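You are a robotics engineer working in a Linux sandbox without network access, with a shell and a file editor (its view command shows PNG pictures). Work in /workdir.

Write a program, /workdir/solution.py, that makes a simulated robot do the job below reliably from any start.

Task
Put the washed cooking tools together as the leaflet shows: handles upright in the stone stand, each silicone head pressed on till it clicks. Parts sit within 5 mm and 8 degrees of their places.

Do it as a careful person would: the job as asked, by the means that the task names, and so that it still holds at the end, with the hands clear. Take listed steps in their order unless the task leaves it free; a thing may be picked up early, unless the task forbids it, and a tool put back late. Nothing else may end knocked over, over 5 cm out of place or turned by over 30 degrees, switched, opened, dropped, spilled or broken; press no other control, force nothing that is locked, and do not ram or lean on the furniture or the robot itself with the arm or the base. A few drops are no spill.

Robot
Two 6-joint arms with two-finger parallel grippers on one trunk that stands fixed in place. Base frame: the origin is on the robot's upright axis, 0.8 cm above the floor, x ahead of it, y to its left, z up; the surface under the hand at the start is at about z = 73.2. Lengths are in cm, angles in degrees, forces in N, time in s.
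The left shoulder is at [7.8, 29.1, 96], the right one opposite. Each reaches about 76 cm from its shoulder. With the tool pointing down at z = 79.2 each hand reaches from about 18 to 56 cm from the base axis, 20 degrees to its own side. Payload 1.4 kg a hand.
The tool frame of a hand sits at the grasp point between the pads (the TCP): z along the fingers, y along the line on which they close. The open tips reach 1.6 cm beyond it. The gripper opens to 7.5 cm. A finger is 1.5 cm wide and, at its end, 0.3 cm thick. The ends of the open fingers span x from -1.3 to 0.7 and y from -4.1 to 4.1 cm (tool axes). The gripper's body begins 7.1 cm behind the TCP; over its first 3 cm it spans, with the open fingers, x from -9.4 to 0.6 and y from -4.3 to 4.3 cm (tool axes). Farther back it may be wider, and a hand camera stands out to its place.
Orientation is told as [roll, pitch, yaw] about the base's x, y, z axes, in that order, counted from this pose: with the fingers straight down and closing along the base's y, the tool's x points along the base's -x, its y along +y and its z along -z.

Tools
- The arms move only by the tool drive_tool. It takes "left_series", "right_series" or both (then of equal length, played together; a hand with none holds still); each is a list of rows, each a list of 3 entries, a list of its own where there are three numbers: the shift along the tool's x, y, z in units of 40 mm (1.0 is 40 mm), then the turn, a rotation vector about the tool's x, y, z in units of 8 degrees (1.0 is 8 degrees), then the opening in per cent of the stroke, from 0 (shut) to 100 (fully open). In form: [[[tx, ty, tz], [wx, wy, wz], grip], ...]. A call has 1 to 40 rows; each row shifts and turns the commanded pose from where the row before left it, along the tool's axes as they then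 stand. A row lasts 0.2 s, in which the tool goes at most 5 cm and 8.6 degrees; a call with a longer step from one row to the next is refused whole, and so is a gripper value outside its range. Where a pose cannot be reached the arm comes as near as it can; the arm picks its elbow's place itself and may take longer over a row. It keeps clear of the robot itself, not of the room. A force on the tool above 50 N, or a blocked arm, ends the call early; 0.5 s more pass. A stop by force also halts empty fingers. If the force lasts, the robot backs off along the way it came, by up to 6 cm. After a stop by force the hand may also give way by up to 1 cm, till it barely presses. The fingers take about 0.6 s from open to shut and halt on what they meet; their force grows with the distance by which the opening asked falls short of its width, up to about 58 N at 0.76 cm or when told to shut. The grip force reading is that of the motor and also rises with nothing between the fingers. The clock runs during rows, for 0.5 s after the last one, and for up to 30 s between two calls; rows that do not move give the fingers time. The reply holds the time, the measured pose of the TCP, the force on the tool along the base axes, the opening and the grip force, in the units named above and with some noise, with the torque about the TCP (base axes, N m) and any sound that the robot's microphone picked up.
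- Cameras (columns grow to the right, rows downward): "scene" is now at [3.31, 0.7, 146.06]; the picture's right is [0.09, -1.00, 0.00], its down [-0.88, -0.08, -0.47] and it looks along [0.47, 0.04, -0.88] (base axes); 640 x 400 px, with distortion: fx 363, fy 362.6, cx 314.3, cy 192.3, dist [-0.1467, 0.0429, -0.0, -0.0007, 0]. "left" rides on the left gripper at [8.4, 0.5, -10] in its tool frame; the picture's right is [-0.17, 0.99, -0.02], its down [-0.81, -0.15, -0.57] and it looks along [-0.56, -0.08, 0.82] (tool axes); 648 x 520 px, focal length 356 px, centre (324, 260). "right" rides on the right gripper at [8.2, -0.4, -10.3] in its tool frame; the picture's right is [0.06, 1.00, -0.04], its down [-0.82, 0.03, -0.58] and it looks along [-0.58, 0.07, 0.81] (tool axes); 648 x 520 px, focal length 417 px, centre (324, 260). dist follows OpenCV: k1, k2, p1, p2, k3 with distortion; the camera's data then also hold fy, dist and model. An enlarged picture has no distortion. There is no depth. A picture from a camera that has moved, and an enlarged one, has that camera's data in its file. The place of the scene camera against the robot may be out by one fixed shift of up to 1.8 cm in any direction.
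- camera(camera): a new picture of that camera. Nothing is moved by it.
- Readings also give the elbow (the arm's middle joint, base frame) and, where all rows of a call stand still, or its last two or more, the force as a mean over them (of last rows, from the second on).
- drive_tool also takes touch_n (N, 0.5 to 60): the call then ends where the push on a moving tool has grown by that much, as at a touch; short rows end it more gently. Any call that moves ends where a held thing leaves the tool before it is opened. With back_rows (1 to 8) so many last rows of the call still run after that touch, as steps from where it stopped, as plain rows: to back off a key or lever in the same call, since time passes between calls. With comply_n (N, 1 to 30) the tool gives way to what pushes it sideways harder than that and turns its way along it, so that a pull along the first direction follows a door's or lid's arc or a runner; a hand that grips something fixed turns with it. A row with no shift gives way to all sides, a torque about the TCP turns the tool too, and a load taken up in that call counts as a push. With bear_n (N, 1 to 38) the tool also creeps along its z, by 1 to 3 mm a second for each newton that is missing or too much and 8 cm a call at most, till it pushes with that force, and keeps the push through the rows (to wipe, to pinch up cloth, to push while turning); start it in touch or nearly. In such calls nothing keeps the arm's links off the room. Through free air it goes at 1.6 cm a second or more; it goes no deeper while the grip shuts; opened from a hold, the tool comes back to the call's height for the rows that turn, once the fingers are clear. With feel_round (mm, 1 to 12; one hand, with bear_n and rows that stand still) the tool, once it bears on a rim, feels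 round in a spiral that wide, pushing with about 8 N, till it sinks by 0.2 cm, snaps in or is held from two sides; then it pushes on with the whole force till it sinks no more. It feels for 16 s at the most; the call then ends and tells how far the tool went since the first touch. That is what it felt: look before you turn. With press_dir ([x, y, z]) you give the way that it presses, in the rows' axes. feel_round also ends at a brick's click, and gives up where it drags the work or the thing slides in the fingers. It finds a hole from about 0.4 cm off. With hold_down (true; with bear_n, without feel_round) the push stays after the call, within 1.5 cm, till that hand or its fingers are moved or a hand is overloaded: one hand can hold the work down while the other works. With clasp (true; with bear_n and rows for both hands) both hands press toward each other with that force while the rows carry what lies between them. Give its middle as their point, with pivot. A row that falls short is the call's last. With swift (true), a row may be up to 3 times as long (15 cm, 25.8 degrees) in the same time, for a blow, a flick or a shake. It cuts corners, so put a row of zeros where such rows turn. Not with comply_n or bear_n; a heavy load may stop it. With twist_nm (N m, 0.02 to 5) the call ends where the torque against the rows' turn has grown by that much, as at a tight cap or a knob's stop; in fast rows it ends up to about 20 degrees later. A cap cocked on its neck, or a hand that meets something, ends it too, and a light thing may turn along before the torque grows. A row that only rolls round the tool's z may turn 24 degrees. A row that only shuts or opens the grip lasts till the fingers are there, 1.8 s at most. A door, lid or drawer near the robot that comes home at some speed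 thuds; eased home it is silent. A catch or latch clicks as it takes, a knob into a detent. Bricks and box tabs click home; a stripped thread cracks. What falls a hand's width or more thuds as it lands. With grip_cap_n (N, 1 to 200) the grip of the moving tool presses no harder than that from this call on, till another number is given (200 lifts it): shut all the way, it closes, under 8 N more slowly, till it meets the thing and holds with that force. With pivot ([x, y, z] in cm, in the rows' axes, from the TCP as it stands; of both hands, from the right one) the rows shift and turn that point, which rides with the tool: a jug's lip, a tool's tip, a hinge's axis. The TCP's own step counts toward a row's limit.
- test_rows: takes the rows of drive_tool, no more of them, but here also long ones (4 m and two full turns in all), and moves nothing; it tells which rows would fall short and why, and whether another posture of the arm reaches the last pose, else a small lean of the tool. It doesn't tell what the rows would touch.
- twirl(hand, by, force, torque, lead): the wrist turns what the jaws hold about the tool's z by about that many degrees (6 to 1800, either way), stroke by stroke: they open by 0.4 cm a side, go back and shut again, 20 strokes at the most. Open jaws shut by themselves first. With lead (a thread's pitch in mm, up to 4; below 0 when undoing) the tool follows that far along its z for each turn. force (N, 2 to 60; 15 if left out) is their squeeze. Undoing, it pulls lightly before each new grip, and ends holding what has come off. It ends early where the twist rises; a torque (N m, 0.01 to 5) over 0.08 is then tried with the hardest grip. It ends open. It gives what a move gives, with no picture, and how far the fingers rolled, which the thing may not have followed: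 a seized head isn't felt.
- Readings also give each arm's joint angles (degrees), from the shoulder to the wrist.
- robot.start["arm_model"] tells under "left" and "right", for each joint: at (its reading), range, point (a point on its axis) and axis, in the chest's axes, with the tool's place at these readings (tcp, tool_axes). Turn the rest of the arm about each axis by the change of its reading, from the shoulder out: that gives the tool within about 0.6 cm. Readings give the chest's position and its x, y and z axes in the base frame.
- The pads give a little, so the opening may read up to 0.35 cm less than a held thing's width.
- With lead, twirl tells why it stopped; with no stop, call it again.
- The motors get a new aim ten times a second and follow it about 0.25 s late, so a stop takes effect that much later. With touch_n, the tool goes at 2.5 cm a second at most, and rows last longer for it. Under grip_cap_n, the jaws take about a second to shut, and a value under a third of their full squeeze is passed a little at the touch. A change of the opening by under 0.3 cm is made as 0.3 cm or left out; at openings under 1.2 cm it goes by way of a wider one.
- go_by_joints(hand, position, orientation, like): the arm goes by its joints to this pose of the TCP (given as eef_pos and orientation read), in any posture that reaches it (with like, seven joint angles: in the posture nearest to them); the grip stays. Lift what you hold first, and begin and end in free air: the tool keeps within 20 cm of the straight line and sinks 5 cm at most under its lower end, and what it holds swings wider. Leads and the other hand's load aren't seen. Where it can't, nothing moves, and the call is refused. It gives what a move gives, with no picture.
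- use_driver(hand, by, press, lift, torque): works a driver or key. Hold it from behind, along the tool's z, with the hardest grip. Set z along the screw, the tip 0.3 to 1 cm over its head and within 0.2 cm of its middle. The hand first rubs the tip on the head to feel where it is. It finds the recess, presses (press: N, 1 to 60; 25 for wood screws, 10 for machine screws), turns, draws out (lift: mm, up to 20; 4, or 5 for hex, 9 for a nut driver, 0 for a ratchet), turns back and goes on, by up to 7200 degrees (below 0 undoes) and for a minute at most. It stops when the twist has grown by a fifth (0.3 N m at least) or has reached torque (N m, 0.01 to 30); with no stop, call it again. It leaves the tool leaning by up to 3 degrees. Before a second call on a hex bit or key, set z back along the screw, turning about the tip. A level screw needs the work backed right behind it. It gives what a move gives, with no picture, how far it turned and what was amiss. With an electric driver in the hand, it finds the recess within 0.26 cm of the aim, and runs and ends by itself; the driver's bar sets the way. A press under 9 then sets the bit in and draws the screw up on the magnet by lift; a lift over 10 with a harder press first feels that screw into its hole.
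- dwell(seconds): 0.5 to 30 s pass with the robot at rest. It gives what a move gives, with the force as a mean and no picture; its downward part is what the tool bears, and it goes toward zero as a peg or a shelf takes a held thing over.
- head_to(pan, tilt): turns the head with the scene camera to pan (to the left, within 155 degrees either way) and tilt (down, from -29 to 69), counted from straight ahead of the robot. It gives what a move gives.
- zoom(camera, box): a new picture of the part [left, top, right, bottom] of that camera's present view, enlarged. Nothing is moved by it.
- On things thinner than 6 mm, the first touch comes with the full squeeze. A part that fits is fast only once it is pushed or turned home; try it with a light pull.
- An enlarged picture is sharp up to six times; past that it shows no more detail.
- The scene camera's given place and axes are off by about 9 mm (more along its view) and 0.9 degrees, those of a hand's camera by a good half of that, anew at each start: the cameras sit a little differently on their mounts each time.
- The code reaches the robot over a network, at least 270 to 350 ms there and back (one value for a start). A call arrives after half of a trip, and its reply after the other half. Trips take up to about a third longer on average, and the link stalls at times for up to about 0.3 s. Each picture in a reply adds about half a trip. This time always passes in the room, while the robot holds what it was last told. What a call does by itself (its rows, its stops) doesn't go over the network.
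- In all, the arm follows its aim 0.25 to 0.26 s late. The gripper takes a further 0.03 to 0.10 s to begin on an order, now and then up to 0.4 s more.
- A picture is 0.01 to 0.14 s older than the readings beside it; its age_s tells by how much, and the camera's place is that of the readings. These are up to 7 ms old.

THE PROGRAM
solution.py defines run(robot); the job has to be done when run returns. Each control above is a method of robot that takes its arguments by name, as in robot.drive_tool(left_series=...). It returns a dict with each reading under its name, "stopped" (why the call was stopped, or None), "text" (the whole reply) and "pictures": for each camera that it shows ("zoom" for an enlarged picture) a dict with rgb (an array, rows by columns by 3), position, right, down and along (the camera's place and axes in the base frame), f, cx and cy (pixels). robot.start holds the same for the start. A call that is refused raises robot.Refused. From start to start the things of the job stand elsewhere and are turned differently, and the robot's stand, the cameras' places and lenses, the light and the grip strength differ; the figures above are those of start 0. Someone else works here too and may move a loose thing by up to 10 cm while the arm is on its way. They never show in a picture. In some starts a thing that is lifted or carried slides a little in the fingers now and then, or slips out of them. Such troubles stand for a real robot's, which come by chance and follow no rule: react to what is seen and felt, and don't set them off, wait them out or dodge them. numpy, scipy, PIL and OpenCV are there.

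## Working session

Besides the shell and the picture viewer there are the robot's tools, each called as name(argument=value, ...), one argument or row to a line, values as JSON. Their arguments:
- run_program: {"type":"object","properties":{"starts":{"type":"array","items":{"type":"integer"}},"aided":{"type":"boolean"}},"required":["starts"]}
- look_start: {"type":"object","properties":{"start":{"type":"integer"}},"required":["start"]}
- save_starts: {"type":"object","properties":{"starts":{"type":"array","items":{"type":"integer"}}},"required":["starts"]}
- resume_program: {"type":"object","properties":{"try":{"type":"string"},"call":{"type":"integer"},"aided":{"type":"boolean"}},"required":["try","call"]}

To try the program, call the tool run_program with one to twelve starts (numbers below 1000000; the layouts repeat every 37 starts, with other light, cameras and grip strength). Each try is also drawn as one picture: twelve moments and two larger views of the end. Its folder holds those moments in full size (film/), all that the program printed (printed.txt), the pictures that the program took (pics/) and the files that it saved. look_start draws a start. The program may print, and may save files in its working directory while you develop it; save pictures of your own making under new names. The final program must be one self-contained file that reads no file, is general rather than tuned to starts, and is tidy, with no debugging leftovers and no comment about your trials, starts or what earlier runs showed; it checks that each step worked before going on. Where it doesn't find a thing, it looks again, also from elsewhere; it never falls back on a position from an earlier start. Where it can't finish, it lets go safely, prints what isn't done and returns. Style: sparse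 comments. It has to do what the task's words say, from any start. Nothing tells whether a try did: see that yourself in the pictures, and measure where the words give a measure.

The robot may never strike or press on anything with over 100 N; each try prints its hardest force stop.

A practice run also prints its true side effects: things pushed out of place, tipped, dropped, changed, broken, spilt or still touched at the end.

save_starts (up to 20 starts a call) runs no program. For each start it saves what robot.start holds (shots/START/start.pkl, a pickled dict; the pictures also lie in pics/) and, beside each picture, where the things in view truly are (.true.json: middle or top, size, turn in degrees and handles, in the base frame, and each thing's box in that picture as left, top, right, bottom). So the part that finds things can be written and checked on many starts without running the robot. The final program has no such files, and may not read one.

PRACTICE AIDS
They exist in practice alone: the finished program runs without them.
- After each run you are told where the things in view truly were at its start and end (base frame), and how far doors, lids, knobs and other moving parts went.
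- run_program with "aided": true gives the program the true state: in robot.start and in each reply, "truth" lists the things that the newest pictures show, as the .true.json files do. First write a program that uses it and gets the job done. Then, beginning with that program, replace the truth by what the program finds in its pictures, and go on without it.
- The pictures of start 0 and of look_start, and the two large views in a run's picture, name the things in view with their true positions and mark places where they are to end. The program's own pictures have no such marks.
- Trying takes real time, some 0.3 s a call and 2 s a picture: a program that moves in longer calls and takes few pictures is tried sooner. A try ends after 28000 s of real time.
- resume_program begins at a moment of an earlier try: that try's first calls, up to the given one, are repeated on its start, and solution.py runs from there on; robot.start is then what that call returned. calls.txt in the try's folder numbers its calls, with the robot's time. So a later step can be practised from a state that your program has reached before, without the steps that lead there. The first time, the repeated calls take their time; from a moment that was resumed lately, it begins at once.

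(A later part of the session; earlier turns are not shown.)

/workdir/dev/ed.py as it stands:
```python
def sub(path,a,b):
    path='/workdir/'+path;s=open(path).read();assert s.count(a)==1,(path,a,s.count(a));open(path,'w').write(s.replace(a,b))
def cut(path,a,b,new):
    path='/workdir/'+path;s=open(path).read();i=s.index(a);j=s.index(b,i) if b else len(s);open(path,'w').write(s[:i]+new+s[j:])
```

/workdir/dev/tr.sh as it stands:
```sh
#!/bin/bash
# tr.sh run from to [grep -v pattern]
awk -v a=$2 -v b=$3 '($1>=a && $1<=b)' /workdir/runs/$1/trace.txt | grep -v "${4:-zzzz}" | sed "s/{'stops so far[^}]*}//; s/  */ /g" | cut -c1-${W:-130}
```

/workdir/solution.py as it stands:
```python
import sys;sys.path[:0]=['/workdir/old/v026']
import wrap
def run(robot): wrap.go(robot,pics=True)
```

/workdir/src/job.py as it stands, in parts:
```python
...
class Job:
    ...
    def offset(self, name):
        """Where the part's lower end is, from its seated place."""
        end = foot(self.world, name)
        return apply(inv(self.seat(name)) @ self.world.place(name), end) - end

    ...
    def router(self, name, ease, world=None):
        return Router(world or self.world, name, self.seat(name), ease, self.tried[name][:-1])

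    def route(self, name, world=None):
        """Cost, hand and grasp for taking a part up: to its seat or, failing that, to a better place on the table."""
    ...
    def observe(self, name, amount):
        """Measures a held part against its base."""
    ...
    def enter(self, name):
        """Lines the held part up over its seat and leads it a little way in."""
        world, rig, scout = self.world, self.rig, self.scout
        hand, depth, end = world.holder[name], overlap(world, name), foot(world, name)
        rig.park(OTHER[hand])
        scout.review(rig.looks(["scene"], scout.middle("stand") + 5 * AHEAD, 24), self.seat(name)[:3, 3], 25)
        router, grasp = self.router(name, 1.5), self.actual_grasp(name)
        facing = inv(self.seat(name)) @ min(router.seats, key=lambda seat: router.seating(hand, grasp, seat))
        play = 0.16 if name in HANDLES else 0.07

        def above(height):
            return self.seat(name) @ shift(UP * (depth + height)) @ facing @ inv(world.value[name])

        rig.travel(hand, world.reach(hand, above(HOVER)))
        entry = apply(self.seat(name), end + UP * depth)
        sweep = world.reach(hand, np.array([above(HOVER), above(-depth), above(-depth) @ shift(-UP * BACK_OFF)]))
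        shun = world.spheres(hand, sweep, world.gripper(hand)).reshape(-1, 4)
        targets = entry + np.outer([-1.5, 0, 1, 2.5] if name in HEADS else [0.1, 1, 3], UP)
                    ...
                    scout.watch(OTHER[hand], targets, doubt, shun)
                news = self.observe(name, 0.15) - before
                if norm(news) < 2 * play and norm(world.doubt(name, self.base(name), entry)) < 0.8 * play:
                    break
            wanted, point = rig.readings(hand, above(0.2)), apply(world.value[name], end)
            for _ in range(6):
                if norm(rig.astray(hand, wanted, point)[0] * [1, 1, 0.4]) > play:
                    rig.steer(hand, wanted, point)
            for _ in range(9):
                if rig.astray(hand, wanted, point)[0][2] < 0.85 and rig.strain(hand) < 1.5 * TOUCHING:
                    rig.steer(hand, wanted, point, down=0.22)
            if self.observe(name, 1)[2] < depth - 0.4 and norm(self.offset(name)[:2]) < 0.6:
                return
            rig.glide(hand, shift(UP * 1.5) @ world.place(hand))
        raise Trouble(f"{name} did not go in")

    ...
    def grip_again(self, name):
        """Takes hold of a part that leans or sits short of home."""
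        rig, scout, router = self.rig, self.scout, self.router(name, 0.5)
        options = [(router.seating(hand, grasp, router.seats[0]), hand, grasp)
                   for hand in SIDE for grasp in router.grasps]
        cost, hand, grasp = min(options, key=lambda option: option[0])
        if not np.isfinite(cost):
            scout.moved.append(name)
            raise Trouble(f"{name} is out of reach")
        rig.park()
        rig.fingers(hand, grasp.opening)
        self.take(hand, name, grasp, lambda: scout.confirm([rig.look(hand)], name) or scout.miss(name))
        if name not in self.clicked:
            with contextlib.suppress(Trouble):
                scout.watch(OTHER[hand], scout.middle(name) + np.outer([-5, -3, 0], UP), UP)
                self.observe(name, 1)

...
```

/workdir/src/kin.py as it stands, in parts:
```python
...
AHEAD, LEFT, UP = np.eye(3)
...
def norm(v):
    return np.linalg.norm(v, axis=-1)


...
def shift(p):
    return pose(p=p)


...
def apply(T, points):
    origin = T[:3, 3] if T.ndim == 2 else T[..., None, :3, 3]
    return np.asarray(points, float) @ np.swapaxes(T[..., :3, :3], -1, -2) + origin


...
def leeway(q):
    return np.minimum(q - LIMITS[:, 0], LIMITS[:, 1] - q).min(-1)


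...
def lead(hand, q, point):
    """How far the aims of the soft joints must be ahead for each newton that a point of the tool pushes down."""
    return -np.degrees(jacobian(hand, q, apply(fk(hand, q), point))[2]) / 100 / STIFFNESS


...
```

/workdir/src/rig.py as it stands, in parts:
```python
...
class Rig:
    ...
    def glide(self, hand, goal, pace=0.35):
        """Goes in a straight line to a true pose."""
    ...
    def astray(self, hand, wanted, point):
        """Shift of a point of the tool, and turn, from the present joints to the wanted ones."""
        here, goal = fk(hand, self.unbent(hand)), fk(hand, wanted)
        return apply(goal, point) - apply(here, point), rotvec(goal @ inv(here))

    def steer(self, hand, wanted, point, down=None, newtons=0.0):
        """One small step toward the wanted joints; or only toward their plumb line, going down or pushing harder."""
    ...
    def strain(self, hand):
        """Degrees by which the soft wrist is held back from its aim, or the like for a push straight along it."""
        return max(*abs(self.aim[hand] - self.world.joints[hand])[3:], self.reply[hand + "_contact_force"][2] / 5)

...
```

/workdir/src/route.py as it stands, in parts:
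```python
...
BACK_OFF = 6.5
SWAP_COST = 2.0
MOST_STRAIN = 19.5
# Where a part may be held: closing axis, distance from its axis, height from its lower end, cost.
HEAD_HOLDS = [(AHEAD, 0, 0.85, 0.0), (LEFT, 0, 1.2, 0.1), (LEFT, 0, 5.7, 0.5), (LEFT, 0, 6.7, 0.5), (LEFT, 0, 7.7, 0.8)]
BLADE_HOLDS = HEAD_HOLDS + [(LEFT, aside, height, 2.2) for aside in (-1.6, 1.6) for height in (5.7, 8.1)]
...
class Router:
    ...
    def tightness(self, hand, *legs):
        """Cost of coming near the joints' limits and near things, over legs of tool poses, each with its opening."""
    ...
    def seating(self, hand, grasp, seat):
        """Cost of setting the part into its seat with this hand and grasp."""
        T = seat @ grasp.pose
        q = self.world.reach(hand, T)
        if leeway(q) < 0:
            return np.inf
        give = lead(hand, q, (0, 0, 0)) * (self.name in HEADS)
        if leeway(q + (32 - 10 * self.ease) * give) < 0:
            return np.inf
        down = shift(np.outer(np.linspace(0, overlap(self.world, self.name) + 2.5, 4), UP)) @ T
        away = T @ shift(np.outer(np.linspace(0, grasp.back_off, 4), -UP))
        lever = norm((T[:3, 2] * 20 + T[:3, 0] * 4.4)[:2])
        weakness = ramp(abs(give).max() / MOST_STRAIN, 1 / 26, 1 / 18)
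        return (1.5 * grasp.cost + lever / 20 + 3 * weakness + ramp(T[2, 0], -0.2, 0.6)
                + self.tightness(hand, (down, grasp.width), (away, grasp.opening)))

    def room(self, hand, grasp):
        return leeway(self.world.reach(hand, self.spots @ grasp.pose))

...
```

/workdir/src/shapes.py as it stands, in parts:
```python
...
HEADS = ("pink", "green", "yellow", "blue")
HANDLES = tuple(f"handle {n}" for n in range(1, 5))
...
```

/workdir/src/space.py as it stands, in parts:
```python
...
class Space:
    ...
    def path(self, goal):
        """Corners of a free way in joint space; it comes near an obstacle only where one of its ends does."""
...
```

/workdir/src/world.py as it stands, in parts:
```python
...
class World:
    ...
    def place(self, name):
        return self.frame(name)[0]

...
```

```bash
cd /workdir && cat src/space.py; cat dev/rp.py; W=150 sh dev/tr.sh 026_start59 618 699 "fit \|AT \|LEAN"
```

```text
from world import *

# ---- Keeping clear ----

TABLE_GUESS = 73.7
MARGIN = 3.0
SWING = np.array([0.9, 0.9, 0.8, 0.55, 0.5, 0.3])
RANDOM = np.random.default_rng(0)


class Trouble(Exception):
    pass


def box_distances(spheres, boxes):
    """Distance from each box to each sphere."""
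    back, halves = np.float32(inv(boxes[0])), np.float32(boxes[1])
    centres = np.float32(spheres[..., :3]).reshape(-1, 3).T
    x, y, z = (abs(back[:, i, :3] @ centres + back[:, i, 3:]) - halves[:, i:i + 1] for i in range(3))
    gaps = np.sqrt(x.clip(0) ** 2 + y.clip(0) ** 2 + z.clip(0) ** 2) + np.maximum(np.maximum(x, y), z).clip(None, 0)
    return gaps.reshape(len(halves), *spheres.shape[:-1]) - spheres[..., 3]


def box_gaps(spheres, boxes):
    return box_distances(spheres, boxes).min(0, initial=99)


def sphere_gap(a, b):
    p, q = a[..., :3], b[..., :3]
    squares = dot(p, p)[..., :, None] + dot(q, q)[..., None, :] - 2 * p @ np.swapaxes(q, -1, -2)
    return (np.sqrt(squares.clip(0)) - a[..., :, None, 3] - b[..., None, :, 3]).min((-1, -2))


def slab(low, high):
    return shift([(np.add(low, high)) / 2]), np.array([np.subtract(high, low) / 2])


def joined(*boxes):
    return tuple(np.concatenate(column) for column in zip(*boxes))


def surroundings(world, ignore=(), floor=0.0):
    """Boxes of the table (raised by floor), the edges of the work area, the robot's body and all that lies about."""
    table, middle = (world.table, world.value["stand"][1, 3]) if "stand" in world.holder else (TABLE_GUESS, 0.0)
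    return joined(slab((0, -150, 0), (200, 150, table + floor)),
                  slab((-40, -200, 0), (200, min(middle - 68, -55), 200)), slab((-40, -90, 0), (-19, 90, 200)),
                  slab((-40, -90, 0), (4, -48, 200)), slab((-40, 48, 0), (4, 90, 200)),
                  slab((-40, -7, 0), (9, 7, 170)), slab((-40, -50, 0), (15.5, 50, 89)),
                  world.boxes(name for name in world.lying() if name not in ignore))


def laden(world, hand):
    name = world.held(hand)
    load = [carry(world.value[name], SHAPES[name].spheres * world.scale)] if name else []
    return np.vstack(load + [world.gripper(hand)])


class Space:
    """Clearance of one arm from some boxes, from itself and, if asked, from the other arm as it stands."""

    def __init__(self, world, hand, boxes, on_tool=None, alone=False):
        self.world, self.hand, self.boxes, other = world, hand, boxes, OTHER[hand]
        self.on_tool = laden(world, hand) if on_tool is None else on_tool
        self.other = None if alone else world.spheres(other, world.joints[other], laden(world, other))

    def gaps(self, q):
        """One gap for each obstacle, along the first axis."""
        spheres = self.world.spheres(self.hand, q, self.on_tool)
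        gaps = [*box_distances(spheres[..., 2:, :], self.boxes).min(-1),
                sphere_gap(spheres[..., :10, :], spheres[..., len(LINK_RADII):, :])]
        return np.array(gaps if self.other is None else gaps + [sphere_gap(spheres, self.other)])

    def gap(self, q):
        return self.gaps(q).min(0)

    def path(self, goal):
        """Corners of a free way in joint space; it comes near an obstacle only where one of its ends does."""
        ends = np.array([self.world.joints[self.hand], goal])
        tight = self.gaps(ends)
        tight = tight - 0.2 * abs(tight).clip(0.1, 3)

        def passes(a, b, slope, margin):
            line = np.linspace(a, b, int(norm((b - a) * SWING) / 1.2) + 2)
            for q in (line[len(line) // 8::len(line) // 4 + 1], line):
                away = (norm((q[:, None] - ends) * SWING) - 4).clip(0)
                if (self.gaps(q) < (tight[:, None] + slope * away).min(-1).clip(None, margin)).any():
                    return False
            return True

        lifts = [ik(self.hand, shift(np.outer(np.arange(3, 19, 3), UP)) @ T) for T in fk(self.hand, ends)]
        for slope, margin in ((0.3, MARGIN), (0.12, MARGIN), (0.03, MARGIN), (0.03, MARGIN / 3)):
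            test = functools.partial(passes, slope=slope, margin=margin)
            corners = list(ends) if test(*ends) else connect(ends, lifts, test)
            if corners:
                return corners
        raise Trouble(f"no free way for the {self.hand} arm")


def connect(ends, lifts, passes):
    """Grows a tree from each end, first straight up and then at random, until the two meet."""
    low = np.maximum(ends.min(0) - [30, 35, 35, 70, 70, 70], LIMITS[:, 0] + 9)
    high = np.minimum(ends.max(0) + [30, 25, 25, 70, 70, 70], LIMITS[:, 1] - 9)
    trees = [[[end]] for end in ends]
    for tree, lift in zip(trees, lifts):
        for q in lift:
            if leeway(q) > 3 and passes(tree[-1][-1], q):
                tree.append(tree[-1] + [q])

    def nearest(tree, q):
        return tree[norm((np.array([branch[-1] for branch in tree]) - q) * SWING).argmin()]

    for n in range(700):
        q = RANDOM.uniform(low, high)
        branch = nearest(trees[n % 2], q)
        q = branch[-1] + (q - branch[-1]) * min(1, RANDOM.uniform(4, 25) / norm((q - branch[-1]) * SWING))
        if passes(branch[-1], q):
            trees[n % 2].append(branch + [q])
            rest = nearest(trees[1 - n % 2], q)
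            if passes(q, rest[-1]):
                return shortened((branch + [q] + rest[::-1])[::1 - 2 * (n % 2)], passes)
    return None


def shortened(corners, passes):
    for _ in range(3):
        fine = [q for a, b in zip(corners, corners[1:]) for q in np.linspace(a, b, 4)[1:]]
        corners = corners[:1]
        while fine:
            n = next((n for n in range(len(fine) - 1, 0, -1) if passes(corners[-1], fine[n])), 0)
            corners, fine = corners + [fine[n]], fine[n + 1:]
        corners.reverse()
    return corners[::-1]


def way_out(world, hand):
    """The end of a short straight move that gets a hand clear, unless it is clear already."""
    T, space = world.place(hand), Space(world, hand, surroundings(world))
    best = space.gap(world.joints[hand]), None
    if best[0] < 2:
        for way in unit([UP, -T[:3, 2], UP - T[:3, 2]]):
            poses = shift(np.outer(np.linspace(0.5, 6, 12), way)) @ T
            joints = world.reach(hand, poses)
            gaps = space.gap(joints)
            if leeway(joints).min() > 1 and (gaps.mean() + 3 * gaps.min()) / 4 > best[0]:
                best = (gaps.mean() + 3 * gaps.min()) / 4, poses[-1]
    return best[1]


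def viewpoint(world, hand, targets, nearest, cost, floor=7.0, shun=None):
    """Joint angles from which the hand's camera sees the targets; cost(joints, lines of sight) chooses among them."""
    n, middle, other = 8000, targets.mean(0), OTHER[hand]
    azimuth, slope = RANDOM.uniform(0, 360, n), RANDOM.uniform(5, 85, n)
    R = turn(UP, azimuth) @ turn(LEFT, 90 + slope) @ turn(UP, RANDOM.uniform(0, 360, n))
    lenses = pose(R @ turn(AHEAD, -17), middle - R[..., 2] * RANDOM.uniform(nearest, 50, (n, 1)))
    q = world.reach(hand, lenses @ inv(world.value[hand, "eye"]))
    usable = leeway(q) > 10
    q, lenses = q[usable], lenses[usable]
    space = Space(world, hand, surroundings(world, floor=floor))
    spheres = world.spheres(other, world.joints[other], world.gripper(other)) if shun is None else shun
    boxes = world.boxes(name for name in world.lying()
                        if name != "board" and box_gaps(np.append(middle, 0)[None], world.boxes([name]))[0] > 1)
    found = []
    for rank, i in enumerate(np.argsort(cost(q, middle - lenses[:, :3, 3]))):
        if space.gap(q[i]) > 3 and sphere_gap(world.spheres(hand, q[i], space.on_tool), spheres) > 6:
            found.append((hidden(lenses[i, :3, 3], targets, spheres, boxes).mean() + rank / len(q) / 2, i))
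            if len(found) >= 60 or min(found)[0] <= rank / len(q) / 2:
                break
    return q[min(found)[1]] if found else None
"""replay up to a call (with the run's own code unless CUR=1) and pickle the job state"""
import sys,pickle,os
own='/workdir/old/v'+sys.argv[1][:3]
if not os.environ.get('CUR'):
    sys.path[:0]=[own];import job
sys.path[:0]=['/workdir/src','/workdir/dev']
import wrap
def state(d,upto):
    os.makedirs('/workdir/view/rp_'+d,exist_ok=True)
    return wrap.go(None,'/workdir/view/rp_'+d,f'/workdir/runs/{d}/log.pkl',upto,False)
if __name__=='__main__':
    J=state(sys.argv[1],int(sys.argv[2]));pickle.dump((J.world,J.hole,J.rig.aim,J.grasp),open(f'/workdir/view/st_{sys.argv[1]}_{sys.argv[2]}.pkl','wb'))
 618 943 TROUBLE yellow has slid in the fingers
 618 943 WITHDRAW
 619 946 . r 2 [49.6 -7. 82.8] lag [-0.15 -0.7 0.26 0.27 0.04 0.11] F [-0.6, 0.4, -2.2] g 3.55 
 619 946 CATCH_UP
 623 946 PASS_ON yellow
 624 954 . l 13 [31.1 41.9 99.8] lag [-0.2 0.25 -0.67 0.8 0.16 -0.49] F [4.1, 1.3, 2.3] g 7.44 GAP 4.1 3.6@4 6.0 
 625 957 . r 12 [ 37.1 -14.4 87.7] lag [-0.57 -0.59 0.08 0.38 -0.92 -0.51] F [3.2, 0.6, -1.0] g 3.51 GAP 3.1 3.1@0 8.0 
 626 959 . l 2 [31. 41.9 99.8] lag [-0.25 0.27 -0.66 0.5 -0.14 -0.43] F [2.3, 1.0, 1.4] g 3.18 
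 626 959 TAKE left yellow t1.2/180d
 627 963 . l 19 [29.4 -6.5 94.3] lag [-0. 0.03 -0.15 -0.17 0.01 0.38] F [0.8, 0.7, 1.6] g 3.18 GAP 6.1 3.1@12 3.6 
 630 963 HOLD [ 0.33 0.31 -0.33] [17.4 -0.1 10.8]
 631 967 . l 5 [29.6 -7. 95.2] lag [-0.05 -0.49 -0.15 0.67 -0.04 0.31] F [0.3, 0.1, -3.9] g 3.18 
 632 969 . l 6 [31.7 -9.1 92.9] lag [-0.05 0.11 -0.29 -0.02 -0.18 0.07] F [-2.3, 3.8, 0.0] g 3.18 
 635 969 HOLD [ 0.45 0.39 -0.43] [18. -0.2 10. ]
 636 972 . l 2 [32. -9.3 92.3] lag [ 0.12 -0.02 -0.18 -0.27 0.04 0.07] F [-1.6, 1.5, -0.2] g 3.18 
 637 973 . l 2 [32.4 -9.7 92. ] lag [ 0.06 -0.05 -0.37 0.2 0.02 0.33] F [-0.8, 1.0, 0.4] g 3.18 
 638 974 . l 2 [ 32.7 -10.1 91.6] lag [-0.11 -0.17 -0.09 -0.17 -0.14 0.12] F [-2.1, 1.8, -0.5] g 3.18 
 639 975 . l 2 [ 33.1 -10.4 91.3] lag [-0.03 -0.03 -0.12 -0.43 -0.06 0.34] F [-2.9, 4.5, 0.5] g 3.18 
 640 976 . l 1 [ 33.3 -10.5 91.6] lag [ 0.02 -0.09 -0.38 0.54 -0.11 0.43] F [-0.9, -0.6, 1.7] g 3.18 
 641 978 . l 2 [ 33.2 -10.6 91.6] lag [-0. -0.13 -0.38 0.69 -0.03 0.49] F [-1.5, 2.6, 1.1] g 2.07 
 642 979 . l 2 [ 33.3 -10.6 91.6] lag [ 0.05 -0.14 -0.33 0.5 0. 0.14] F [-1.6, 3.3, 0.3] g 1.52 
 642 979 GRIP width 1.67 read 1.52 force 52
 643 981 . r 2 [ 37.1 -14.4 87.7] lag [-0.52 -0.34 -0.23 0.75 -0.82 -0.53] F [3.6, 0.1, -0.1] g 5.99 
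 644 983 . r 6 [ 35.6 -16.1 90.8] lag [-0.55 -0.41 -0.46 1.04 -0.57 -0.81] F [1.2, 1.5, -2.4] g 5.99 
 647 983 HOLD [-0.01 -0.03 -0.47] [-0.3 -0.5 -0.9]
 647 983 PASS_ON yellow
 648 988 . r 10 [ 30.9 -41.6 99.9] lag [-0.45 0.67 -0.81 0.33 0.19 -0.9 ] F [3.2, -1.9, 3.1] g 5.99 GAP 3.3 3.3@0 5.7 
 649 990 . l 10 [ 41.1 -13.7 106.1] lag [-0.25 0.24 -0.74 0.84 -0.14 -0.36] F [-3.1, 3.3, -2.0] g 1.52 GAP 2.4 2.4@0 7.6 
 650 992 . r 2 [ 30.9 -41.6 99.9] lag [-0.46 0.51 -0.67 0.13 0.24 -0.72] F [2.3, -1.6, 1.9] g 5.0 
 650 992 TAKE right yellow w4.7/90d
 651 996 . r 14 [ 39.9 -20.6 106.9] lag [-0.42 0.58 -0.88 1.23 -0.84 -0.55] F [1.2, -1.5, 1.9] g 5.0 GAP 6.1 4.5@13 4.5 
 654 996 HOLD [ 0.02 -0.03 -0.64] [-0.4 -0.4 -0.4]
 655 1000 . r 8 [ 41.2 -17.5 105.5] lag [-0.22 0.57 -1.02 1.25 0.13 -0.6 ] F [0.0, -1.9, 1.0] g 5.0 
 658 1000 HOLD [-0. -0.03 -0.62] [-0.3 -0.3 -0.3]
 659 1003 . r 3 [ 41.4 -16.9 105.2] lag [-0.31 0.37 -0.59 0.66 0.02 -0.24] F [-0.3, -2.0, 2.7] g 5.0 
 660 1004 . r 3 [ 41.7 -16.5 104.8] lag [-0.23 0.21 -0.78 0.7 0.15 -0.25] F [-3.4, 0.7, -1.2] g 5.0 
 661 1006 . r 3 [ 42. -16. 104.6] lag [-0.25 0.39 -1. 0.99 0.14 -0.36] F [-4.4, -0.2, 0.1] g 5.0 
 662 1007 . r 3 [ 42.4 -15.6 104.3] lag [-0.31 0.24 -0.96 1.02 0.16 -0.39] F [-4.2, 0.2, -1.2] g 5.0 
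 663 1008 . r 1 [ 42.8 -15.7 104.5] lag [-0.43 0.15 -0.97 1.67 -0.06 -0.73] F [-3.0, 0.3, -2.1] g 5.0 
 664 1009 . r 1 [ 42.8 -15.7 104.5] lag [-0.47 -0.01 -0.83 1.7 -0.15 -0.78] F [-1.3, 1.5, -0.9] g 5.0 
 665 1010 . r 2 [ 42.8 -15.7 104.5] lag [-0.48 0.02 -0.86 1.72 -0.16 -0.8 ] F [0.7, 0.5, 0.6] g 3.89 
 666 1012 . r 2 [ 42.8 -15.8 104.5] lag [-0.41 0.03 -0.87 1.75 -0.18 -0.83] F [-1.2, 1.7, 0.1] g 3.29 
 666 1012 GRIP width 3.44 read 3.29 force 52
 667 1013 . l 2 [ 41.2 -13.7 106.3] lag [-0.07 0.09 -0.2 0.4 0.06 -0.35] F [-2.2, 3.1, -2.2] g 3.22 
 668 1015 . l 6 [ 38.3 -10.8 108.3] lag [-0.06 -0.32 -0.13 0.67 0.13 0.19] F [3.1, -3.2, 1.8] g 3.22 
 671 1015 HOLD [-0.11 -0. -0.15] [1. 0. 0.2]
 671 1015 PASS_ON yellow
 671 1015 ENTER yellow
 672 1023 . l 19 [ 31.1 42.1 100. ] lag [ 0.12 0.16 -0.3 0.54 -0.05 0. ] F [3.1, 1.6, 1.3] g 3.22 GAP 2.1 2.1@0 6.0 
 674 1029 . r 23 [ 44.7 17.4 101.6] lag [-0. -0.63 1.16 -0.25 0. -0.14] F [0.4, 2.1, 0.2] g 3.29 GAP 8.2 1.3@22 1.3 
 674 1029 WATCH left
 676 1029 HOLD [-0.14 0.01 -0.12] [ 1.4 -0.6 -0.1]
 676 1029 MISS yellow [ 0.05 -0.02 4.45] [ 0.8 -1.2 -0.2] doubt 0.076
 677 1032 . r 5 [ 44.8 17.6 100.5] lag [-0.08 -0.93 1.87 -1.69 -0.53 -0.6 ] F [-3.4, -6.0, -1.3] g 3.29 
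 678 1033 . r 1 [ 44.7 17.4 100.2] lag [-0.11 -0.99 0.77 0.68 -0.37 0.61] F [3.9, 8.3, -1.2] g 3.29 
 679 1034 . r 1 [ 44.7 17.4 100.4] lag [-0.14 -1.04 0.69 0.95 -0.5 0.62] F [2.3, 5.2, -1.5] g 3.29 
 679 1034 WATCH left
 681 1034 HOLD [-0.13 0. -0.15] [ 1.1 -0.5 -0.1]
 681 1034 MISS yellow [-0.07 -0.14 3.13] [-0.1 -0.1 0.6] doubt 0.060
 682 1037 . r 2 [ 44.8 17.4 100.7] lag [-0.09 -0.12 0.08 0.67 0.1 0.16] F [-0.8, -0.8, 1.7] g 3.29 
 683 1038 . r 1 [ 44.8 17.4 100.6] lag [-0.17 -0.52 0.58 1.09 -0.14 0.9 ] F [-0.9, -0.2, 0.9] g 3.29 
 683 1038 WATCH left
 685 1038 HOLD [-0.16 0. -0.13] [ 1.1 -0.3 -0.1]
 685 1038 MISS yellow [-0.12 -0.06 3.48] [-0. 0.3 0.3] doubt 0.056
 686 1040 . r 1 [ 44.8 17.3 100.3] lag [-0.13 -0.74 1.09 0.79 -0.1 0.89] F [-0.4, -1.2, 0.6] g 3.29 
 687 1041 . r 1 [ 44.8 17.2 100. ] lag [-0.08 -0.92 1.08 0.82 -0.16 0.96] F [0.8, 4.8, -0.1] g 3.29 
 688 1042 . r 1 [44.8 17.2 99.9] lag [-0.09 -0.84 0.54 0.87 -0.06 0.79] F [2.8, 6.5, -1.2] g 3.29 
 689 1043 . r 1 [ 44.8 17.3 100.4] lag [-0.09 -0.95 1.04 1.27 -0.17 0.92] F [-2.0, -4.5, 0.6] g 3.29 
 690 1044 . r 1 [ 44.8 17.2 100. ] lag [-0.09 -0.99 0.79 1.09 -0.14 0.85] F [2.0, 6.0, -0.1] g 3.29 
 691 1045 . r 1 [ 44.8 17.2 100. ] lag [-0.07 -0.87 0.25 1.59 -0.02 0.92] F [0.7, 3.6, -1.5] g 3.29 
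 692 1046 . r 1 [ 44.8 17.3 100. ] lag [-0.08 -0.76 0.51 1.5 -0.03 1.09] F [-1.8, -3.7, -0.1] g 3.29 
 693 1048 . r 1 [44.8 17.3 99.9] lag [-0.11 -0.86 0.9 1.24 -0.06 1.11] F [-1.4, -3.8, -0.1] g 3.29 
 694 1049 . r 1 [44.7 17.2 99.7] lag [-0.18 -0.7 0.68 1.16 -0.13 1. ] F [0.4, 2.0, 0.6] g 3.29 
 695 1050 . r 1 [44.8 17.2 99.5] lag [-0.18 -0.62 0.63 1.1 -0.23 0.96] F [-4.1, -8.3, -0.2] g 3.29 
 696 1051 . r 1 [44.8 17.3 99.3] lag [-0.14 -0.61 0.62 1.16 -0.09 1.03] F [-3.3, -6.8, -0.4] g 3.29 
 698 1051 HOLD [-0.14 0.01 -0.17] [ 1.4 0. -0.4]
 698 1051 MISS yellow [ 0.05 -0.2 2.26] [ 0.1 -0.1 0.6] doubt 0.071
 698 1051 PRESS yellow
 699 1053 . r 1 [44.7 17.2 98.9] lag [-0.17 -0.48 0.74 -0.55 -0.27 -0.49] F [3.1, 6.4, 0.9] g 3.29 
```

```bash
cd /workdir && ls shots | sort -n | tr '\n' ' ' && python - <<'E'
import sys;sys.path.insert(0,'dev')
from ed import *
sub('src/route.py','''        give = lead(hand, q, (0, 0, 0)) * (self.name in HEADS)
        if leeway(q + (32 - 10 * self.ease) * give) < 0:
            return np.inf
''','''        give = lead(hand, q, (0, 0, 0)) * (self.name in HEADS)
        buckles = self.name in HEADS and norm(apply(grasp.pose, PAD)[:2]) > 0.8 + 0.25 * self.ease
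        if buckles or leeway(q + (32 - 10 * self.ease) * give) < 0:
            return np.inf
''')
sub('src/route.py','''MOST_STRAIN = 19.5
''','''MOST_STRAIN = 19.5
PAD = (-0.15, 0, 0.55)
''')
sub('src/job.py','''        options = [(router.seating(hand, grasp, router.seats[0]), hand, grasp)
                   for hand in SIDE for grasp in router.grasps]
        cost, hand, grasp = min(options, key=lambda option: option[0])
        if not np.isfinite(cost):
''','''        hand, grasp = min(itertools.product(SIDE, router.grasps), key=lambda option: router.retaking(*option))
        if not np.isfinite(router.retaking(hand, grasp)):
''')
sub('src/route.py','''    def room(self, hand, grasp):
''','''    def retaking(self, hand, grasp):
        """Cost of gripping the part as it stands on its base, to press it once more."""
        cost = self.seating(hand, grasp, self.seats[0])
        coming = self.world.place(self.name) @ grasp.pose @ shift(np.outer([0, 1, 3, BACK_OFF], -UP))
        return cost + min(self.tightness(hand, (coming, grasp.opening)), 20) if np.isfinite(cost) else cost

    def room(self, hand, grasp):
''')
sub('src/job.py','''        play = 0.16 if name in HANDLES else 0.07
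''','''        play, lead_in = (0.16, 1.6) if name in HANDLES else (0.07, 0.85)
''')
sub('src/job.py','''            for _ in range(9):
                if rig.astray(hand, wanted, point)[0][2] < 0.85 and rig.strain(hand) < 1.5 * TOUCHING:
                    rig.steer(hand, wanted, point, down=0.22)
            if self.observe(name, 1)[2] < depth - 0.4 and norm(self.offset(name)[:2]) < 0.6:
                return
            rig.glide(hand, shift(UP * 1.5) @ world.place(hand))
''','''            for _ in range(12):
                if rig.astray(hand, wanted, point)[0][2] < lead_in and rig.strain(hand) < 1.5 * TOUCHING:
                    rig.steer(hand, wanted, point, down=0.22)
            if self.observe(name, 1)[2] < depth - 0.47 * lead_in and norm(self.offset(name)[:2]) < 0.6:
                return
            rig.glide(hand, shift(UP * (lead_in + 0.65)) @ world.place(hand))
''')
E
grep -n "Stand" -A24 src/shapes.py | sed -n 1,40p; sed -n 1,30p src/shapes.py
```

```text
0 1 2 3 4 5 6 7 8 9 10 11 12 13 14 15 16 17 18 19 118:class Stand(Shape):
119-    """The stone stand, from the middle of its top; the dark of its holes counts as outline."""
120-
121-    def __init__(self):
122-        half = np.array([15, 4, STAND_HEIGHT / 2])
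123-        rounding = 0.3 * unit((CUBE[1:] + 1) / 2)
124-        corners = [corner * (half - 0.3 + rounding) - half * UP for corner in CUBE]
125-        super().__init__("grey", np.vstack(corners), boxes=[[-half * UP, half]])
126-        self.holes = np.outer(np.arange(4) - 1.5, AHEAD) * PITCH
127-
128-    def contour(self, view, T):
129-        found = [[rows[::len(rows) // 200 + 1] for rows in super().contour(view, T)]]
130-        for hole in self.holes:
131-            rims = [hole + SQUARE * [1.157, 0.806, 0], hole + SQUARE * [0.977, 0.626, 0] - 0.29 * UP]
132-            drawn = [np.float32(view.project(apply(T, rim))) for rim in rims]
133-            for rim, own, other in zip(rims, drawn, drawn[::-1]):
134-                points = np.vstack([rim * w + np.roll(rim, 1, 0) * (1 - w) for w in np.linspace(0.25, 0.75, 9)])
135-                normals = unit((own - np.roll(own, 1, 0))[:, ::-1] * [1, -1])
136-                normals = np.tile(normals * np.sign(dot(normals, own.mean(0) - own))[:, None], (9, 1))
137-                pixels = view.project(apply(T, points))
138-                keep = view.shows(pixels) & [cv2.pointPolygonTest(other, tuple(p), False) >= 0 for p in pixels]
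139-                found.append((points[keep], normals[keep]))
140-        return tuple(np.vstack(column) for column in zip(*found))
141-
142-
--
158:SHAPES["stand"] = Stand()
159-SHAPES["leaflet"] = Shape("grey", SHEET, scaled=False, boxes=[
160-    [[0, 2.9 + 1.36 * n, 5.3 * (n - 2)], [21.3, 9.7 - 1.36 * n, 2.65]] for n in range(5)])
161-SHAPES["board"] = Shape(None, (CUBE - UP) * [9, 9, BOARD_HEIGHT / 2], boxes=[
162-    [-UP * BOARD_HEIGHT / 2, [9, 9, BOARD_HEIGHT / 2]]] + [[4.5 * at + 0.8 * UP, [0.6, 0.6, 0.8]] for at in SQUARE])
from kin import *

# ---- Shapes of the things and of the gripper, at nominal size ----

# Cross-sections: height, width, thickness, squareness.
NECK = [[0, 2.61, 1.61, 2.8], [1.93, 2.69, 1.6, 2.9]]
PROFILES = {
    "handle": [[0, 1.35, .79, 4], [.25, 1.9, 1.19, 4], [16, 1.92, 1.21, 4], [16.01, 1.39, .53, 8],
               [18.52, 1.38, .52, 8], [18.78, 1, .23, 8]],
    "pink": NECK + [[2.55, 3, 1.54, 3.1], [3.4, 4.29, 1.36, 2.85], [4.37, 5.41, 1.03, 2.75], [5.62, 5.76, .78, 2.8],
                    [7, 5.82, .58, 2.8], [8.39, 5.44, .44, 2.6], [9.11, 4.7, .37, 2.4], [9.57, 3.35, .25, 2.2],
                    [9.74, 2.02, .18, 2.4]],
    "green": NECK + [[2.61, 2.89, 1.59, 2.9], [3.42, 3.89, 1.39, 2.6], [4.23, 4.95, .86, 2.8], [5.01, 5.28, .69, 2.9],
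                     [7.01, 5.62, .42, 4.5], [9.59, 5.82, .32, 3.2], [9.75, 5.3, .12, 4.8]],
    "yellow": NECK + [[2.79, 2.92, 1.5, 3.1], [3.93, 3.26, 1.17, 3], [5.96, 3.34, .77, 2.9], [8.58, 3.32, .49, 2.9],
                      [9.29, 2.84, .31, 3], [9.69, 1.49, .14, 2.9]],
    "blue": NECK + [[2.32, 2.8, 1.55, 3], [3.08, 3.98, 1.49, 2.8], [3.71, 4.16, 1.45, 2.8], [4.44, 4.18, 1.35, 3],
                    [4.59, 3.85, 1.16, 6.6], [8.42, 3.78, 1.08, 6.8], [8.62, 3.72, .89, 6.4]]}
HEADS = ("pink", "green", "yellow", "blue")
HANDLES = tuple(f"handle {n}" for n in range(1, 5))
PARTS = HANDLES + HEADS
TENON, HOLE_DEPTH, PITCH, STAND_HEIGHT, BOARD_HEIGHT = 2.78, 3.4, 7.2, 4.2, 1.2
SQUARE = np.array([[-1, -1, 0], [1, -1, 0], [1, 1, 0], [-1, 1, 0]], float)
CUBE = np.array(list(itertools.product((-1.0, 1.0), repeat=3)))
# A finger's sections: z, front x, back x, inner y, outer y at the front and at the back.
FINGER = np.array([[1.33, .59, -.28, 0, .16, .16], [1.24, .69, -.47, -.03, .21, .2], [0, .78, -1.65, 0, .38, .43],
                   [-1.5, .76, -2.72, .01, .66, .69], [-3, .78, -3.86, .06, 1.27, 1.29],
                   [-4.5, .78, -5.41, .19, 1.91, 1.49]])
```

```bash
cd /workdir && sed -i 's/play, lead_in = (0.16, 1.6)/play, lead_in = (0.16, 1.35)/' src/job.py && export OMP_NUM_THREADS=1 && (timeout 560 python dev/mock2.py 0 1 2 3 4 5 6 7 8 9 > /tmp/m2a.txt 2>&1 & timeout 560 python dev/mock2.py 10 11 12 13 14 15 16 17 18 19 > /tmp/m2b.txt 2>&1; wait); cat /tmp/m2a.txt /tmp/m2b.txt | grep -v stand | cut -c1-200 | awk -F'|' '{print $1 "|" $2}'
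```

```text
    21.9 p 10.2 R:t6.7/15d>w6.0/90d | g 3.1 R:t5.7/45d 
    14.4 p 2.7 R:t5.7/45d | g 3.7 R:t7.7/45d 
    22.4 p 4.9 R:w6.0/30d | g 3.8 L:t7.7/45d 
    21.2 p 4.9 R:w6.0/30d | g 3.0 L:t6.7/45d 
    12.7 p 4.2 R:t5.7/45d | g 3.5 L:t7.7/45d 
    16.3 p 5.0 R:t7.7/60d | g 2.6 L:t6.7/45d 
    17.7 p 4.9 R:t5.7/15u>w0.8/90d | g 2.9 L:t5.7/30d 
    19.6 p 2.4 R:t5.7/30d | g 3.2 R:t6.7/30d 
    32.7 p 5.1 R:w6.0/45d | g 13.6 R:to8.1/30d>to8.1/75d>w0.9/90d 
    29.0 p 6.1 R:w6.0/60d | g 13.6 R:to5.7/30d>to5.7/75d>w0.9/90d>t5.7/30d 
    16.0 p 5.1 R:w6.0/45d | g 2.5 L:t6.7/30d 
    19.4 p 8.0 L:t8.3/75d>w0.8/90d | g 2.3 L:t5.7/30d 
    33.0 p 11.1 R:t7.7/15d>w6.0/90d | g! 10.2 R:t5.7/15d>w0.8/90d>t7.7/60d 
    16.5 p 2.4 R:t5.7/30d | g 3.6 R:t7.7/45d 
    18.3 p 2.7 R:t6.7/45d | g 2.3 R:t5.7/30d 
    19.1 p 2.2 R:t6.7/30d | g 2.5 R:t6.7/30d 
    23.3 p 3.2 R:t5.7/45d | g 4.2 R:t7.7/45d 
    23.3 p 6.4 R:w6.2/60d | g 3.7 R:t5.7/45d 
    27.0 p 8.6 R:w6.0/30d>w0.8/90d | g 7.6 R:t6.7/30d>w0.8/90d 
    23.0 p 5.2 R:w6.0/45d | g 7.5 R:t6.7/30d>w0.8/90d 
    21.7 p 4.0 R:t5.7/15u | g 4.1 R:t5.7/30d 
    30.6 p 4.8 R:w6.0/15d | g! 13.8 R:to5.7/15u>to8.1/90d>w0.9/75d 
    19.1 p 3.0 R:t6.7/45d | g 2.8 R:t5.7/30d 
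    18.9 p 2.5 R:t6.7/30d | g 3.0 R:t5.7/15d 
    21.4 p 6.0 R:w6.0/15d>w0.8/90d | g 3.7 L:t7.7/45d 
    18.9 p 6.5 R:w6.0/15d>w0.8/90d | g 2.6 L:t6.7/45d 
    29.1 p 4.8 R:w6.0/30d | g 11.5 L:to8.3/75d>w0.8/90d>t5.7/30d 
    15.9 p 3.1 R:t5.7/45d | g 3.0 R:t6.7/45d 
    22.3 p 5.3 R:w6.0/45d | g 3.2 L:t6.7/30d 
    23.4 p 11.5 L:to6.5/60d>w0.9/90d | g 2.9 L:t6.7/45d 
    21.3 p 6.9 R:t5.7/30u>t1.2/60u | g 2.7 R:t6.7/45d 
    17.3 p 2.7 R:t5.7/30d | g 3.0 R:t6.7/30d 
    15.7 p 4.1 L:t6.7/60d | g 2.7 L:t6.7/30d 
    16.8 p 5.2 R:w6.0/45d | g 2.5 L:t5.7/30d 
    18.5 p 4.8 R:w6.0/30d | g 3.5 L:t7.7/45d 
    18.2 p 5.1 R:w6.0/45d | g 2.6 L:t6.7/45d 
    16.0 p 3.1 R:t6.7/45d | g 2.3 R:t5.7/30d 
    15.3 p 2.3 R:t5.7/15d | g 2.6 R:t6.7/30d 
    17.2 p 4.2 R:t6.7/45d | g 2.4 R:t5.7/30d 
    16.3 p 2.5 R:t6.7/15d | g 2.6 R:t6.7/30d 
```

```bash
cd /workdir && sh dev/snap.sh 027 && cat solution.py && python -c "
import sys;sys.path[:0]=['old/v027']
import wrap"
```

```text
import sys;sys.path[:0]=['/workdir/old/v027']
import wrap
def run(robot): wrap.go(robot,pics=True)
```

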